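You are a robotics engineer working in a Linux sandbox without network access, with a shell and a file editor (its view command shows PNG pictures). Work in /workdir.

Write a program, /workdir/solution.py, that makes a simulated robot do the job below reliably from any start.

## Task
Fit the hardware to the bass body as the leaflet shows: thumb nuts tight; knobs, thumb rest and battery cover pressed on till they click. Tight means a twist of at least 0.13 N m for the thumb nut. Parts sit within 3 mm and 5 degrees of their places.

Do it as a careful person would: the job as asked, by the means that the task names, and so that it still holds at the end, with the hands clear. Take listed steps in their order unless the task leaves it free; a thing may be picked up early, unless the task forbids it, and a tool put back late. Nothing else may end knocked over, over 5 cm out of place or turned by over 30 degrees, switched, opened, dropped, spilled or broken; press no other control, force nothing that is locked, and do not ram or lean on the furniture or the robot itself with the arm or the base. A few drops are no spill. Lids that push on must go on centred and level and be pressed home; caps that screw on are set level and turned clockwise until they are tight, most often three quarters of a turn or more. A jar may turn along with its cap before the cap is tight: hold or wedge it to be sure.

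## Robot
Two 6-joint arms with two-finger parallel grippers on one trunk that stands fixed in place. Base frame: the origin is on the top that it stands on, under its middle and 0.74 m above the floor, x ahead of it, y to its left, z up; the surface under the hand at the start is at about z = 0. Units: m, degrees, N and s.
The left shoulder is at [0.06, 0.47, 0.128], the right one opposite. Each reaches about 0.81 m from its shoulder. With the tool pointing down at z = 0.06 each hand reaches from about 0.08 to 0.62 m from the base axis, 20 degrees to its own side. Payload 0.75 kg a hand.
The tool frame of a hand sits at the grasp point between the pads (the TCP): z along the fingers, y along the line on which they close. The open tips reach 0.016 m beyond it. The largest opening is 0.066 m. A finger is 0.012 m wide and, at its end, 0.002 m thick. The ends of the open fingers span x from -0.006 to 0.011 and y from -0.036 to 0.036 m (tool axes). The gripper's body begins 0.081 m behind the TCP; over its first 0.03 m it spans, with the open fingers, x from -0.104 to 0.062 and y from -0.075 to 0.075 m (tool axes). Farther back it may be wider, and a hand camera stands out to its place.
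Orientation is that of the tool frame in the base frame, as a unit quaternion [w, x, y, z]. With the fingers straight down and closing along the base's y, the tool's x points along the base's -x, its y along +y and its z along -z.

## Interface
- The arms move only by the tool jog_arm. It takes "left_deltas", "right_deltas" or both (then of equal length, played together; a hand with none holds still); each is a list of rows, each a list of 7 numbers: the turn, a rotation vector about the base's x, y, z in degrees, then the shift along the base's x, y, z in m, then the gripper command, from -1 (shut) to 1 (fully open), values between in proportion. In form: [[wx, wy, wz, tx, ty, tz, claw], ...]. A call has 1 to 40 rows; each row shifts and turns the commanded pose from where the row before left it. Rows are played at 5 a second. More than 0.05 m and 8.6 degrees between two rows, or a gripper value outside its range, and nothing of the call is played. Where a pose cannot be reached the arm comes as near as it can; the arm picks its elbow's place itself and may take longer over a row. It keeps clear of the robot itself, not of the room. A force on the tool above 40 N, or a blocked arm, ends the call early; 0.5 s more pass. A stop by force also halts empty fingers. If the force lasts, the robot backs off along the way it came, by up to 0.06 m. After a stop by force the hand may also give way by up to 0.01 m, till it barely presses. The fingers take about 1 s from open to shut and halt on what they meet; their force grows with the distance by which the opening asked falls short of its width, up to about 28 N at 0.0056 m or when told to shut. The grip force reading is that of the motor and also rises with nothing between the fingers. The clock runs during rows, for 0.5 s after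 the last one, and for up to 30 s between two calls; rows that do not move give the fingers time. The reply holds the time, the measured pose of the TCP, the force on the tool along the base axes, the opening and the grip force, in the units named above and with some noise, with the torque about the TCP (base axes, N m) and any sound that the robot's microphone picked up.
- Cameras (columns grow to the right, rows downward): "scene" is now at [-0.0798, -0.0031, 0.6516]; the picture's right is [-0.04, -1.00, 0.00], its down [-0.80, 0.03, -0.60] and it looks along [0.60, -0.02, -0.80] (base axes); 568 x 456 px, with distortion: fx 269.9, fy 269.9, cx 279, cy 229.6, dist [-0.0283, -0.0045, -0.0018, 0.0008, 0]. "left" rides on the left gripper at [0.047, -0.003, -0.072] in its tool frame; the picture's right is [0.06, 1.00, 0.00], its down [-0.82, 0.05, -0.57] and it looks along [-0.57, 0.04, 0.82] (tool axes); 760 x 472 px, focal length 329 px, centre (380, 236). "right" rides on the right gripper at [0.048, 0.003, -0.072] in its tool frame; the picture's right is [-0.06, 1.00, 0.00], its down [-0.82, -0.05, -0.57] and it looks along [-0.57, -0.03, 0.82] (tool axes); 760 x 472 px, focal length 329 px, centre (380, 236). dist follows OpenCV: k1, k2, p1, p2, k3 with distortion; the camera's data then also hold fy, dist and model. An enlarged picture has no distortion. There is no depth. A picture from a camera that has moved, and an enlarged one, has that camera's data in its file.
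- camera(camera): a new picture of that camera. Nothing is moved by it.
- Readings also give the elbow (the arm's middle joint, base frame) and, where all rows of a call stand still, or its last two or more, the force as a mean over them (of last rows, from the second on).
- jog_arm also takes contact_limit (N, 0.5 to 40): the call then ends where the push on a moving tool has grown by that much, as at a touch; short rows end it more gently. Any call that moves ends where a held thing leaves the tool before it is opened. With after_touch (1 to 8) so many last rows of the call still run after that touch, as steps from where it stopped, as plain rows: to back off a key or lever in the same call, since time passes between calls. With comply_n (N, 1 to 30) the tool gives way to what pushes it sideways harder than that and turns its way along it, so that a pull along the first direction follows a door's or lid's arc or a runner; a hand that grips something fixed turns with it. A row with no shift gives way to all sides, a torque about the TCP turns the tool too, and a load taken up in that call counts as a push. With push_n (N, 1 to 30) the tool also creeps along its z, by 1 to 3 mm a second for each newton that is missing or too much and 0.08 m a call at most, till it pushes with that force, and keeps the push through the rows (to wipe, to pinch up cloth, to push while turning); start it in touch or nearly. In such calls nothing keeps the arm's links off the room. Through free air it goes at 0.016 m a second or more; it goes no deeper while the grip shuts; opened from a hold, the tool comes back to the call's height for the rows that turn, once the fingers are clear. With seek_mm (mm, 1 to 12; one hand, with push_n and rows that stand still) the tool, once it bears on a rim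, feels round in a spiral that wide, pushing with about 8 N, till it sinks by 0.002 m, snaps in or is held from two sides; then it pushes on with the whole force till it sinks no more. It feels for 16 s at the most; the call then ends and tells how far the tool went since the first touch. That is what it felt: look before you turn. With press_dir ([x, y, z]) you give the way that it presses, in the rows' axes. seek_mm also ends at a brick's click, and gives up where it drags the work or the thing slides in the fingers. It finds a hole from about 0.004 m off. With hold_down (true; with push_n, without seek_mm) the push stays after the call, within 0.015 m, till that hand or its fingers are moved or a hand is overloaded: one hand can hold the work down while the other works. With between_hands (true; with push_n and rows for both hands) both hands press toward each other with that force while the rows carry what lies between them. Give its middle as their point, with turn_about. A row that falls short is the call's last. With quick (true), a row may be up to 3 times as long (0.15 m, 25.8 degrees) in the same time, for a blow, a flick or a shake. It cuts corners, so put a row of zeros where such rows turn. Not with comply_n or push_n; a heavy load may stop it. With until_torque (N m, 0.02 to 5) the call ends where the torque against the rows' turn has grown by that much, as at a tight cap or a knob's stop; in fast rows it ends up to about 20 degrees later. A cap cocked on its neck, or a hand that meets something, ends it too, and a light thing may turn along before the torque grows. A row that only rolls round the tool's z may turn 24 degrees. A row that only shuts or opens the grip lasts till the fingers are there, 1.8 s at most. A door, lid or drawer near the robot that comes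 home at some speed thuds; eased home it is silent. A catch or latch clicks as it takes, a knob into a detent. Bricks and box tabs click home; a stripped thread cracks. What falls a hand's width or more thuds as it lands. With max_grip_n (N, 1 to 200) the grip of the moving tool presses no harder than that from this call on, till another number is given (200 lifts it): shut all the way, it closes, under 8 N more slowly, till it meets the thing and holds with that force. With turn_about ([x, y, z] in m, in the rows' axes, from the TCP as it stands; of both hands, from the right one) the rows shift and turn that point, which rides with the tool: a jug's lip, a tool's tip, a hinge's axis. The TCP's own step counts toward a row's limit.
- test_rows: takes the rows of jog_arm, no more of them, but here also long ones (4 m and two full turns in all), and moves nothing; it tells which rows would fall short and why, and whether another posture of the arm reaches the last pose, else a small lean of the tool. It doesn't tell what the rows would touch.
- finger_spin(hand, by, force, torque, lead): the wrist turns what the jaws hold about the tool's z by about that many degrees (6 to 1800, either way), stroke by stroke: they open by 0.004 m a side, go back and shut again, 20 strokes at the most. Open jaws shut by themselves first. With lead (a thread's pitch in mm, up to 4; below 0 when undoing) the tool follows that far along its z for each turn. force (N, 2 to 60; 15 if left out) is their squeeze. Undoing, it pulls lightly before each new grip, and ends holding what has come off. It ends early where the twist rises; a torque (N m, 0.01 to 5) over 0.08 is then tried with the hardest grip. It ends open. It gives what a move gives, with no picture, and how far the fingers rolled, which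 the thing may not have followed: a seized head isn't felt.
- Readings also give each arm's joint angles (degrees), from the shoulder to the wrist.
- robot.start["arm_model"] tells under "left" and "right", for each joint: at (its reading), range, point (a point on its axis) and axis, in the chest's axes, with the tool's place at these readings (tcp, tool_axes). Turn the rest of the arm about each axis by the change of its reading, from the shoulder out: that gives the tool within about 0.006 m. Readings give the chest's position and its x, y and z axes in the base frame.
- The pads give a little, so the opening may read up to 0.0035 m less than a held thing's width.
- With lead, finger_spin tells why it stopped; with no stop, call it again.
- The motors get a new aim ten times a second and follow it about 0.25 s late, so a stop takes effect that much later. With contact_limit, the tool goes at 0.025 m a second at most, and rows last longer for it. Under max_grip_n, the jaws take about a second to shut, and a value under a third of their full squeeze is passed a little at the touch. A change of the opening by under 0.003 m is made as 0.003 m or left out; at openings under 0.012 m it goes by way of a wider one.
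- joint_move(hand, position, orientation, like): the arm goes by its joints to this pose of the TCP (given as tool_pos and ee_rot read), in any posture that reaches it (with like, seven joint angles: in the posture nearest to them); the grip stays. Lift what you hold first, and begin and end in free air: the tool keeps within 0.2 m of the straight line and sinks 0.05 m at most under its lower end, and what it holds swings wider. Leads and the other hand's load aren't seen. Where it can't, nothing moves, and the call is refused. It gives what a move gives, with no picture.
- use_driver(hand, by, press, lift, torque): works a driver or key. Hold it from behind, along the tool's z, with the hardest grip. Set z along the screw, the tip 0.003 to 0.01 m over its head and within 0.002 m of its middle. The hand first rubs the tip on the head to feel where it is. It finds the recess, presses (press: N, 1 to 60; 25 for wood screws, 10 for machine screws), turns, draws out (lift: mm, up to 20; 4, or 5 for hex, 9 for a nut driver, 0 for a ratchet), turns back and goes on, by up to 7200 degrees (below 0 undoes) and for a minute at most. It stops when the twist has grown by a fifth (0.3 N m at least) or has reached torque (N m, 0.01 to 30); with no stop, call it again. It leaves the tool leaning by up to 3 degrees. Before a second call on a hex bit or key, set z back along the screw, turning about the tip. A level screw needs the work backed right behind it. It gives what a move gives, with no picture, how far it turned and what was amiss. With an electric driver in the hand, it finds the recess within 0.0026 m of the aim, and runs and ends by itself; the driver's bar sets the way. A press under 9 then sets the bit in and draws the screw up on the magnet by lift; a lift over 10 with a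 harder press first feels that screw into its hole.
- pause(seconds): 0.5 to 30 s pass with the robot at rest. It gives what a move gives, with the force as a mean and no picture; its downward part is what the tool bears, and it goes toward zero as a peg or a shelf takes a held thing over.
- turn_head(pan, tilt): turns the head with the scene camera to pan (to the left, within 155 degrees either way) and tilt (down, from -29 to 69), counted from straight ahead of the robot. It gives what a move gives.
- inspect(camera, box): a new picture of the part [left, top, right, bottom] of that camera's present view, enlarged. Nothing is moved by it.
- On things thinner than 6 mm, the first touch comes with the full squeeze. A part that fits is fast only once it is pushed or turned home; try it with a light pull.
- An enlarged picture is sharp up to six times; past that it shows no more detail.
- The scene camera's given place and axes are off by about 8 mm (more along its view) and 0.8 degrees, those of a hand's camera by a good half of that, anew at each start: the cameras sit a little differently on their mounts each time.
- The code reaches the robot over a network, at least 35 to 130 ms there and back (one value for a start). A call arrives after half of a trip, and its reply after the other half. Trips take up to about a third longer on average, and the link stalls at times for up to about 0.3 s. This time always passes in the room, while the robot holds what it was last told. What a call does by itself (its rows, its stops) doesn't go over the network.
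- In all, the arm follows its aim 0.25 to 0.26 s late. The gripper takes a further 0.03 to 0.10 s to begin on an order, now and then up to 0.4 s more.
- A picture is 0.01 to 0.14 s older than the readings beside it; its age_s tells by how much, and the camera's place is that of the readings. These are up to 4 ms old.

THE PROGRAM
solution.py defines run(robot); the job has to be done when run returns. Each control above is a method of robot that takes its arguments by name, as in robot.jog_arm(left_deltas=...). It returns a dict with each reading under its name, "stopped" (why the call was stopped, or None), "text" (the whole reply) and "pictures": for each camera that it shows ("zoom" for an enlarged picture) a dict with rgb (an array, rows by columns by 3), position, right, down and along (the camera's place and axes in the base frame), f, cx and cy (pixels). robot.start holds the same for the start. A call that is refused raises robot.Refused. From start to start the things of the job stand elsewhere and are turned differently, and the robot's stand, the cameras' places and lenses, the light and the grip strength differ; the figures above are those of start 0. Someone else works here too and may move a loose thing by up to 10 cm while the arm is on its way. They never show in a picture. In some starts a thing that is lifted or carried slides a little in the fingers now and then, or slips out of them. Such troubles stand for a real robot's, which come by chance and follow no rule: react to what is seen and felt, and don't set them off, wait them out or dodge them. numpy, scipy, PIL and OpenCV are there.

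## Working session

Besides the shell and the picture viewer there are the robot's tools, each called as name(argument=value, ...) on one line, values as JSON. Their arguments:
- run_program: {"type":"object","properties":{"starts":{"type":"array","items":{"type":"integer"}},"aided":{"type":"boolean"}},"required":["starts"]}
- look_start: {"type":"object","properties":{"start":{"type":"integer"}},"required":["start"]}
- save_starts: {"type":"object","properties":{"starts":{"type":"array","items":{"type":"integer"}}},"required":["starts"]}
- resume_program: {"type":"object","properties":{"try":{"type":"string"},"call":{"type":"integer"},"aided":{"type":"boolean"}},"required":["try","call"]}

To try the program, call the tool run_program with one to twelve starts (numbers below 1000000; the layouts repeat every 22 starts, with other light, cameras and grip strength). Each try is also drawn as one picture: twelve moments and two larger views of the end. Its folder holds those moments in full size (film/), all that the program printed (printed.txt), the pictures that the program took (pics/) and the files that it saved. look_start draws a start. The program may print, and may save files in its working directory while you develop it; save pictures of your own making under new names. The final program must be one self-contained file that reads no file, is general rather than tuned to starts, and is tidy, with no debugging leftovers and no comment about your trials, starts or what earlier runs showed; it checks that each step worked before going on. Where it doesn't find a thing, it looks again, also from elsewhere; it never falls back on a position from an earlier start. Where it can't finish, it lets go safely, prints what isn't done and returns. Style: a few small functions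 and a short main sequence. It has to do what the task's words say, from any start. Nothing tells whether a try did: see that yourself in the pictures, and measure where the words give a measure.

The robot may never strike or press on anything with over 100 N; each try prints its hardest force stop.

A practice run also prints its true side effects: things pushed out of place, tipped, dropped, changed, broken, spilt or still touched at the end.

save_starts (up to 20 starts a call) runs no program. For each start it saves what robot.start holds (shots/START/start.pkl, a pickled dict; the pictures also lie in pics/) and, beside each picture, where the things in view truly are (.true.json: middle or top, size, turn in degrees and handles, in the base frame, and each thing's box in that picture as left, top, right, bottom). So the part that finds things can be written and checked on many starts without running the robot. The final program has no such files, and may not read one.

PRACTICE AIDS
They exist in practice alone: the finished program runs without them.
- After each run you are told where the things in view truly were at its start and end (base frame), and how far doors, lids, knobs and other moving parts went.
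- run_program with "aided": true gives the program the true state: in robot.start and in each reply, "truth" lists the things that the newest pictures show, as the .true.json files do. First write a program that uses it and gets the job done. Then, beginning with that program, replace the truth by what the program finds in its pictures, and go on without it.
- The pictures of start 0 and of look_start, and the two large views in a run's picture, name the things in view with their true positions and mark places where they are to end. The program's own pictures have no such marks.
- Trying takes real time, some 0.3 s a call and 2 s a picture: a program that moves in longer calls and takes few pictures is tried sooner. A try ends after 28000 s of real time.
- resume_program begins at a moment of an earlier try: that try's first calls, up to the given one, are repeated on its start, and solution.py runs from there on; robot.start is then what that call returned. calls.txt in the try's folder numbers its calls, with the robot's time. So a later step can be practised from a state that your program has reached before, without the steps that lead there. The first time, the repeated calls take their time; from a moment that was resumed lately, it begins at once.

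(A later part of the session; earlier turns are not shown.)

View /tmp/ends.png

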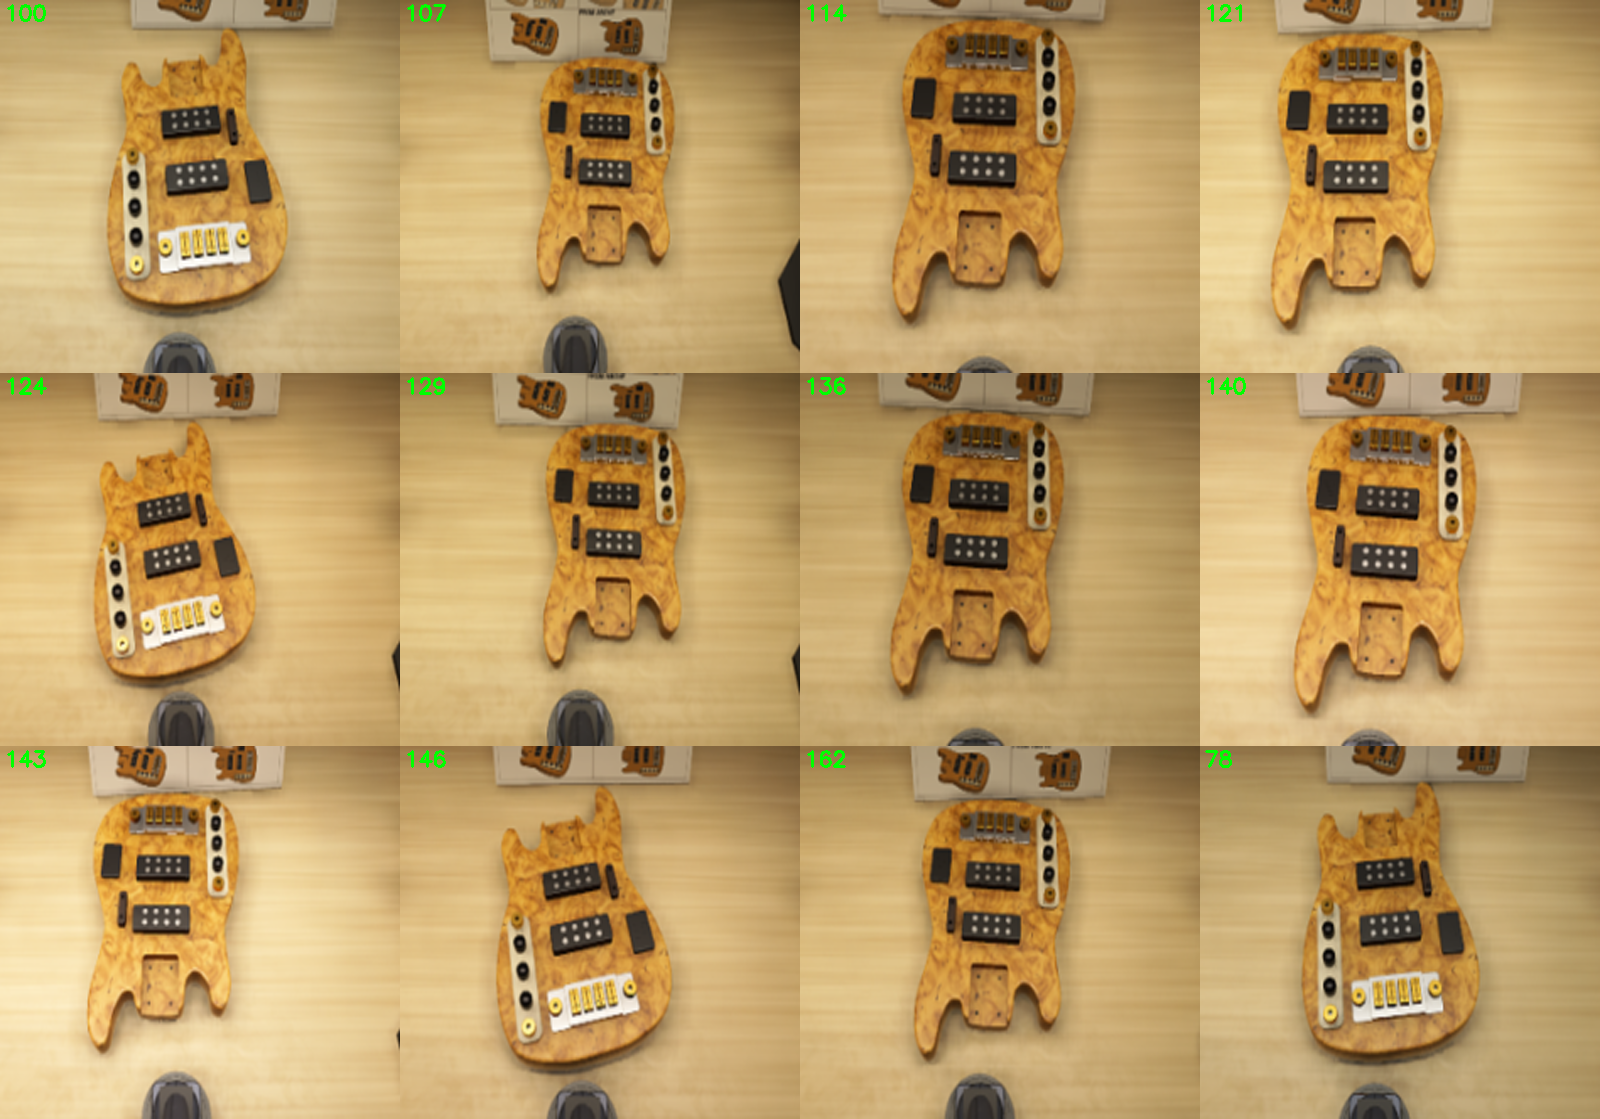

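```bash
cd /workdir; head -5 runs/037_start100/calls.txt | cut -c1-300; grep -n -i "40 N\|force" runs/037_start100/calls.txt | cut -c1-250 | head; grep -c . runs/037_start129/calls.txt; grep -n "joint_move" runs/037_start129/calls.txt | cut -c1-100 | tail -22;  grep -n "joint_move" runs/037_start100/calls.txt | cut -c1-100 | tail -12
```

```text
1 1.8 s joint_move
2 3.4 s joint_move
3 4.5 s turn_head
4 4.6 s inspect
5 4.7 s inspect
1053
1:1 1.8 s joint_move
2:2 3.7 s joint_move
349:349 762.1 s joint_move
449:449 963.7 s joint_move
551:551 1201.1 s joint_move
665:665 1450.4 s joint_move
771:771 1663.0 s joint_move
784:784 1690.8 s joint_move
793:793 1708.7 s joint_move
1053:1053 2231.3 s joint_move
1:1 1.8 s joint_move
2:2 3.4 s joint_move
367:367 775.4 s joint_move
484:484 996.1 s joint_move
586:586 1212.2 s joint_move
624:624 1296.7 s joint_move
625:625 1297.5 s joint_move
626:626 1298.3 s joint_move
730:730 1534.0 s joint_move
1058:1058 2176.9 s joint_move
```

```bash
cd /workdir; sed -n 125,402p src/h_plan.py
```

```text
def tool_at(tips, yaw, lean, centre=TIPS):
    """The pose of a tool that points down, leans about its closing axis and has its tips at a point."""
    return upright(*tips, yaw) @ twist(np.r_[0, lean, 0, 0, 0, 0]) @ FINGERS_DOWN @ pose_of(None, -centre)


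def grasps_across(kind, yaw, width, tips, spare, most=40):
    """Grasps from above that close along one line and lean in various ways."""
    centre = TIPS * [kind.fixing != "screw", 1, 1]
    return [Grasp(tool_at((0, 0, tips), yaw + flip, lean * DEG, centre), width, min(width + spare, FULL_OPENING))
            for flip in ((0, np.pi) if kind.ways == 1 else (0,))
            for lean in (0, 4, -4, 8, -8, 16, -16, 24, -24, 32, -32, 40, -40) if abs(lean) <= most]


def fitting_grasps(kind, spare):
    """Grasps from above, with which the part can be fitted."""
    sides = [(0, kind.size[1]), (np.pi / 2, kind.size[0])][:2 if kind.ways else 1]
    return sum((grasps_across(kind, yaw, width, kind.tips, spare) for yaw, width in sides if width < WIDEST_GRASP), [])


def carrying_grasps(kind, spare):
    """Grasps from above; a long part may also be taken nearer to an end, or lengthwise by its handle."""
    grasps, length = fitting_grasps(kind, spare), kind.size * (kind.size > WIDEST_GRASP)
    grasps += [replace(grasp, tool=pose_of(None, share * length) @ grasp.tool, cost=norm(share * length) / 30)
               for grasp in grasps for share in (0.18, -0.18, 0.36, -0.36) if length.any()]
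    if kind.handle:
        grasps += [replace(grasp, cost=2.5) for grasp in grasps_across(kind, *kind.handle, min(spare, 10), most=24)]
    return grasps


def turning_grasps(kind, spare):
    """Grasps on the part's middle from all around."""
    frames = [turn([0, 0, np.pi / 2]), np.eye(3), turn([np.pi / 2, 0, 0])]
    return [Grasp(pose_of(frame, kind.middle) @ tool_at((0, 0, 0), flip, lean) @ upright(z=2), width,
                  min(width + spare, FULL_OPENING))
            for frame, width in zip(frames, kind.size) if width < WIDEST_GRASP
            for flip in (0, np.pi) for lean in np.arange(0, 360, 11.25) * DEG]


def edge_grasps(kind, spare):
    """Grasps on the two faces of a plate that stands on its long edge."""
    top = carry(kind.on_side, (0, 0, kind.thickness / 2)) + (kind.size[:2].min() / 2 - 14) * UP
    yaw = np.arctan2(*kind.lengthwise[1::-1])
    return [Grasp(inverse(kind.on_side) @ tool_at(top + way * kind.lengthwise, yaw + flip, lean * DEG),
                  kind.thickness, kind.thickness + spare, abs(lean) / 10)
            for way in (19, -19) for flip in (0, np.pi) for lean in (0, 12, -12, 24, -24)]


def skewed(grasp, angle, deeper):
    """The grasp with the hand leaning toward one finger."""
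    pivot = pose_of(None, TIPS)
    tool = grasp.tool @ pivot @ twist(np.r_[angle, 0, 0, 0, 0, deeper]) @ inverse(pivot)
    return replace(grasp, tool=tool, cost=grasp.cost + abs(angle) / (5 * DEG) - deeper / 3)


def tipping(kind, grasp, rest):
    """A small turn about the closing axis that spares the hand a steep lean; let go, the part falls back to rest."""
    up, pivot = rest[2, :3], pose_of(grasp.tool[:3, :3], kind.middle)
    toppling = np.arctan2(np.abs(np.cross(up, grasp.tool[:3, 1])) @ kind.size, np.abs(up) @ kind.size)
    tips = np.array([pivot @ twist(np.r_[0, angle, 0, 0, 0, 0]) @ inverse(pivot)
                     for angle in np.array([0, 1, -1, 2, -2]) * 11.25 * DEG if abs(angle) <= 0.57 * toppling])
    return tips[np.maximum(lean_of(rest @ tips @ grasp.tool), 35 * DEG).argmin()]


def backed_off(tool, distance):
    return tool @ upright(z=-distance)


def lean_of(tools):
    return np.pi - tilt_of(tools)


def strain(arm, tools, rise):
    """How awkward it is to work at these tool poses and so many mm above them; infinite if out of reach."""
    joints = arm.solve(np.stack([tools, upright(z=rise) @ tools]))
    cost = np.maximum(42 - joints[1, ..., 2] / DEG, 0) / 15 + np.maximum(np.abs(joints[0, ..., 5]) / DEG - 90, 0) / 150
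    for mishap in arm.mishaps:
        alike = np.sum(tools[..., :3, :3] * mishap[:3, :3], (-1, -2)) > 1 + 2 * np.cos(25 * DEG)
        cost += 1.5 * (alike & (np.linalg.norm(tools[..., :3, 3] - mishap[:3, 3], axis=-1) < 60))
    return np.where((arm.room_to_move(joints).min(0) > 0) & (lean_of(tools) < 62 * DEG), cost, np.inf), joints[0]


def rate_grasps(relief, arm, kind, poses, grasps, fitting=False):
    """The cost of each grasp on a part that stands at each pose, and the symmetric pose that gives it."""
    poses = np.array(poses)[:, None] @ kind.turns
    costs = np.full((len(poses), len(grasps), len(kind.turns)), np.inf)
    for index, grasp in enumerate(grasps):
        tools = poses @ grasp.tool
        cost, joints = strain(arm, tools, kind.travel + 5 if fitting else 12)
        load = np.vstack([finger_points(grasp.width + 6 if fitting else grasp.opening), finger_points(grasp.width + 2)])
        possible = np.isfinite(cost)
        possible[possible] = relief.clearance(arm, joints[possible], load) > 0.7 - kind.sink * fitting
        cost += lean_of(tools) / DEG / (25 if not fitting else 2 if kind.fixing == "screw" else 7)
        cost += max(grasp.width - 42, 0) / 8 + grasp.cost + (relief.lack_of_grain(tools) if fitting else 0)
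        costs[:, index][possible] = cost[possible] + relief.cramp(arm, tools[possible])
    return costs.min(2), poses[np.arange(len(poses))[:, None], costs.argmin(2)]


def free_spots(relief, kind, rest, centre, pitch, margin):
    """Poses around a point in which the part can rest free on the table or on the body, and what each costs."""
    grid = lattice(*[(middle - 190, middle + 190) for middle in centre[:2]], pitch=pitch)
    ways = kind.ways if abs(rest[2, 2]) > 0.5 else 1
    yaws = np.arange(0, 360 / ways, pitch) * DEG if ways else [0]
    spots = np.array([upright(x, y, 0, yaw) for yaw in yaws for x, y in grid])
    spots[:, 2, 3] = relief.under(spots[:, :3, 3])
    spots = spots[np.isin(spots[:, 2, 3], (0, BODY_TOP))]
    half = np.abs(rest[:2, :3]) @ kind.size / 2 + margin
    around = carry(spots, lattice(*zip(-half, half), (0, 0), pitch=5))
    borne = (relief.under(around) == spots[:, 2, 3, None]).mean(1)
    spots = spots[(relief.clear_by(around) >= 0) & (borne >= (0.7 if kind.long else 1))]
    return spots @ rest, np.linalg.norm(spots[:, :2, 3] - centre[:2], axis=1) / 1000 + spots[:, 2, 3] / 100


def cheapest(costs, count):
    return [index for index in np.argsort(costs)[:count] if np.isfinite(costs[index])]


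class Planner:
    """Chooses the arm and the grasp for one part's next move."""
    RELAY_COST = 1.5

    def __init__(self, relief, arms, part):
        self.relief, self.arms, self.part, self.kind = relief, arms, part, part.kind

    def rate(self, arm, poses, grasps, fitting=False):
        return rate_grasps(self.relief, arm, self.kind, poses, grasps, fitting)

    def rate_taking(self, arm, grasps):
        """Costs and poses for taking the part where it lies."""
        return [rated[0] for rated in self.rate(arm, [self.part.pose], grasps)]

    def open_spots(self, rest, margin=20):
        return free_spots(self.relief, self.kind, rest, np.clip(self.part.pose[:2, 3], *EASY_REACH), 30, margin)

    def laying(self, arm, grasps, spots, spot_costs, purpose):
        """The best leg that takes the part with one of the grasps and sets it on one of the spots."""
        costs, starts = self.rate_taking(arm, grasps)
        spots, spot_costs = spots[np.isfinite(spot_costs)], spot_costs[np.isfinite(spot_costs)]
        if not len(spots):
            return []
        leans = lean_of(spots[0] @ np.array([grasp.tool for grasp in grasps]))
        legs = []
        for index in cheapest(np.where(leans < 85 * DEG, costs + leans ** 2, np.inf), 8):
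            grasp = grasps[index]
            tip = tipping(self.kind, grasp, spots[0]) if purpose == "turn" else np.eye(4)
            laying, goals = self.rate(arm, spots, [replace(grasp, tool=tip @ grasp.tool)])
            laying = laying[:, 0] + costs[index] + spot_costs
            goal = goals[laying.argmin(), 0]
            lift = carry(goal, self.kind.points)[:, 2].min() - carry(goal @ tip, self.kind.points)[:, 2].min()
            legs.append(Leg(laying.min(), arm, grasp, starts[index], raised(goal @ tip, lift), purpose))
        return legs

    def toward(self, seat, spare):
        """Legs that bring an upright part to its seat, or to a spot from which it gets there better."""
        grasps, legs = fitting_grasps(self.kind, spare), []
        taking = {arm: self.rate_taking(arm, grasps) for arm in self.arms}
        fitting = {arm: [rated[0] for rated in self.rate(arm, [seat], grasps, True)] for arm in self.arms}
        for arm in self.arms:
            legs += [Leg(*entry, "fit") for entry in zip(taking[arm][0] + fitting[arm][0], [arm] * len(grasps), grasps,
                                                         taking[arm][1], fitting[arm][1])]
        least = sum(min(costs.min() for costs, _ in rated.values()) for rated in (taking, fitting))
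        if min(leg.cost for leg in legs) >= least + self.RELAY_COST:
            spots, spot_costs = free_spots(self.relief, self.kind, np.eye(4), (300, 0), 15, 8)
            onward = np.full(len(spots), np.inf)
            for arm in self.arms:
                for index in cheapest(fitting[arm][0], 5):
                    retaking = self.rate(arm, spots, [grasps[index]])[0][:, 0]
                    onward = np.minimum(onward, retaking + fitting[arm][0][index])
            for arm in self.arms:
                legs += self.laying(arm, carrying_grasps(self.kind, spare), spots,
                                    spot_costs + onward + self.RELAY_COST, "relay")
        return legs

    def turning(self, rest, onto, spare):
        """Legs that set a fallen part down in a resting pose, where it can be turned onto the next one."""
        grasps = turning_grasps(self.kind, spare)
        spots, costs = self.open_spots(rest)
        onward = [grasp for grasp in grasps
                  if lean_of(rest @ grasp.tool) < 36 * DEG and lean_of(onto @ grasp.tool) < 58 * DEG]
        onward = sorted(onward, key=lambda grasp: lean_of(rest @ grasp.tool))[:8]
        costs += np.min([self.rate(arm, spots, onward)[0].min(1, initial=np.inf) for arm in self.arms], 0)
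        return sum((self.laying(arm, grasps, spots, costs, "turn") for arm in self.arms), [])

    def toppling(self, spare):
        """Legs that stand a fallen plate on its long edge, with room beside it to fall onto its foot."""
        spots, costs = self.open_spots(self.kind.standing, 30)
        spots = spots @ moved(self.kind.on_side, np.r_[0, 0, 0, 25 * self.kind.on_side[:3, 2]])
        return sum((self.laying(arm, edge_grasps(self.kind, spare), spots, costs, "topple") for arm in self.arms), [])

    def fetching(self, rest, spare):
        """Legs that bring a part which the pads cannot meet squarely out into the open, as it lies."""
        square = (carrying_grasps if tilt_of(self.part.pose) < 10 * DEG else turning_grasps)(self.kind, spare)
        grasps = [skewed(grasp, angle * DEG, deeper) for grasp in square if lean_of(rest @ grasp.tool) < 60 * DEG
                  for angle in (0, 8, -8, 16, -16, 24, -24) for deeper in (1 + grasp.width * abs(angle) / 180, -2.5)]
        spots, costs = self.open_spots(rest)
        return sum((self.laying(arm, grasps, spots, costs, "fetch") for arm in self.arms), [])

    def choices(self, seat):
        """Lists of legs, from the most direct kind to the most roundabout."""
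        standing, on_side, spares = self.kind.standing, self.kind.on_side, (14, 7)
        as_it_lies = self.kind.resting(squared(self.kind, self.part.pose)[:3, :3])
        if tilt_of(self.part.pose) < 10 * DEG:
            yield from (self.toward(seat, spare) for spare in spares)
            yield from (self.fetching(standing, spare) for spare in spares)
        elif self.kind.rolls and tilt_of(self.part.pose) > 45 * DEG:
            yield from (self.toppling(spare) for spare in spares)
        for rest, onto in ((standing, standing), (on_side, standing), (as_it_lies, on_side)):
            yield from (self.turning(rest, onto, spare) for spare in spares)
        yield from (self.fetching(as_it_lies, spare) for spare in spares)

    def next_leg(self, seat):
        """The best leg, or None if no hand can take the part."""
        for legs in self.choices(seat):
            leg = min(legs, key=lambda leg: leg.cost, default=None)
            if leg and np.isfinite(leg.cost):
                return leg
        return None


def overhead(arm, tool, rise, pull):
    """Joint angles for a pose above the given one, drawn toward an easy reach by pull mm or as far as needed."""
    inward = np.r_[arm.shoulder[:2] - tool[:2, 3], 0]
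    pulls = np.arange(np.clip(norm(inward) - 300, -pull, pull), 300, 10)
    shifts = [rise * UP + way * inward / norm(inward) for way in pulls]
    joints = arm.solve(np.array([pose_of(None, shift) @ tool for shift in shifts]))
    return joints[np.argmax(joints[:, 2] > 28 * DEG)]


def within_reach(arm, tool):
    return forward(arm.shoulder, overhead(arm, tool, 0, 0))[0]


def joint_path(arm, stations):
    """Joint angles, one per row, that lead through the stations."""
    path = []
    for before, after in zip(stations, stations[1:]):
        way = norm(gap(forward(arm.shoulder, after)[0], forward(arm.shoulder, before)[0])[3:])
        rows = int(max(way / 28, np.abs(after - before).max() / (7 * DEG))) + 1
        path += [before + share * (after - before) for share in np.linspace(0, 1, rows + 1)[1:]]


def stations(arm, tool, load):
    """Joint angles through which to leave a tool pose or to come to it, and what each costs."""
    low, inward = carry(tool, load)[:, 2].min(), np.r_[OPEN_MIDDLE - tool[:2, 3], 0]
    found = [(0, arm.solve(tool))]
    for height, (pull, shift) in product((45, 62, 88, 130, 200), ((0, 0), (50, 0), (0, 50), (130, 0), (0, 130))):
        aside = moved(tool, np.r_[0, 0, 0, inward * min(shift / (norm(inward) + 1), 1)])
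        if height > low or (height == 45 and pull + shift):
            rise = max(height - low, 0)
            found.append((rise + 0.4 * (pull + shift), overhead(arm, aside, rise, pull)))
    return found


def plan_route(relief, arm, goal, load):
    """The lowest path to a tool pose on which arm and load keep well clear of everything, or None."""
    first, last, ends = arm.joints, arm.solve(goal), np.array([arm.tool[:3, 3], goal[:3, 3]])
    at_ends = np.minimum([relief.clearance(arm, first, load), 0], -3)

    def shortfall(start, end):
        knots = np.vstack([start, joint_path(arm, [start, end])])
        dense = np.vstack([knots[:-1] + share * np.diff(knots, axis=0) for share in (0.25, 0.5, 0.75, 1)])
        from_ends = np.linalg.norm(forward(arm.shoulder, dense)[0][:, None, :3, 3] - ends, axis=2)
        wanted = np.minimum((at_ends + from_ends * np.where(at_ends < -8, 0.9, 0.5)).min(1), 16)
        return max((wanted - relief.clearance(arm, dense, load)).max(), 0)

    leaving = [(shortfall(first, joints), cost, joints) for cost, joints in stations(arm, arm.tool, load)]
    coming = [(shortfall(joints, last), cost, joints) for cost, joints in stations(arm, goal, load)]
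    routes = sorted(((10 * max(one[0], other[0]) + (one[1] + other[1]) / 10, one, other)
                     for one, other in product(leaving, coming)), key=lambda route: route[0])
    best, least = None, np.inf
    for cost, one, other in routes:
        if cost >= least:
            break
        short = max(one[0], other[0], shortfall(one[2], other[2]))
        if short < 12 and 10 * short + (one[1] + other[1]) / 10 < least:
            best, least = [first, one[2], other[2], last], 10 * short + (one[1] + other[1]) / 10
    return best and joint_path(arm, best)
```

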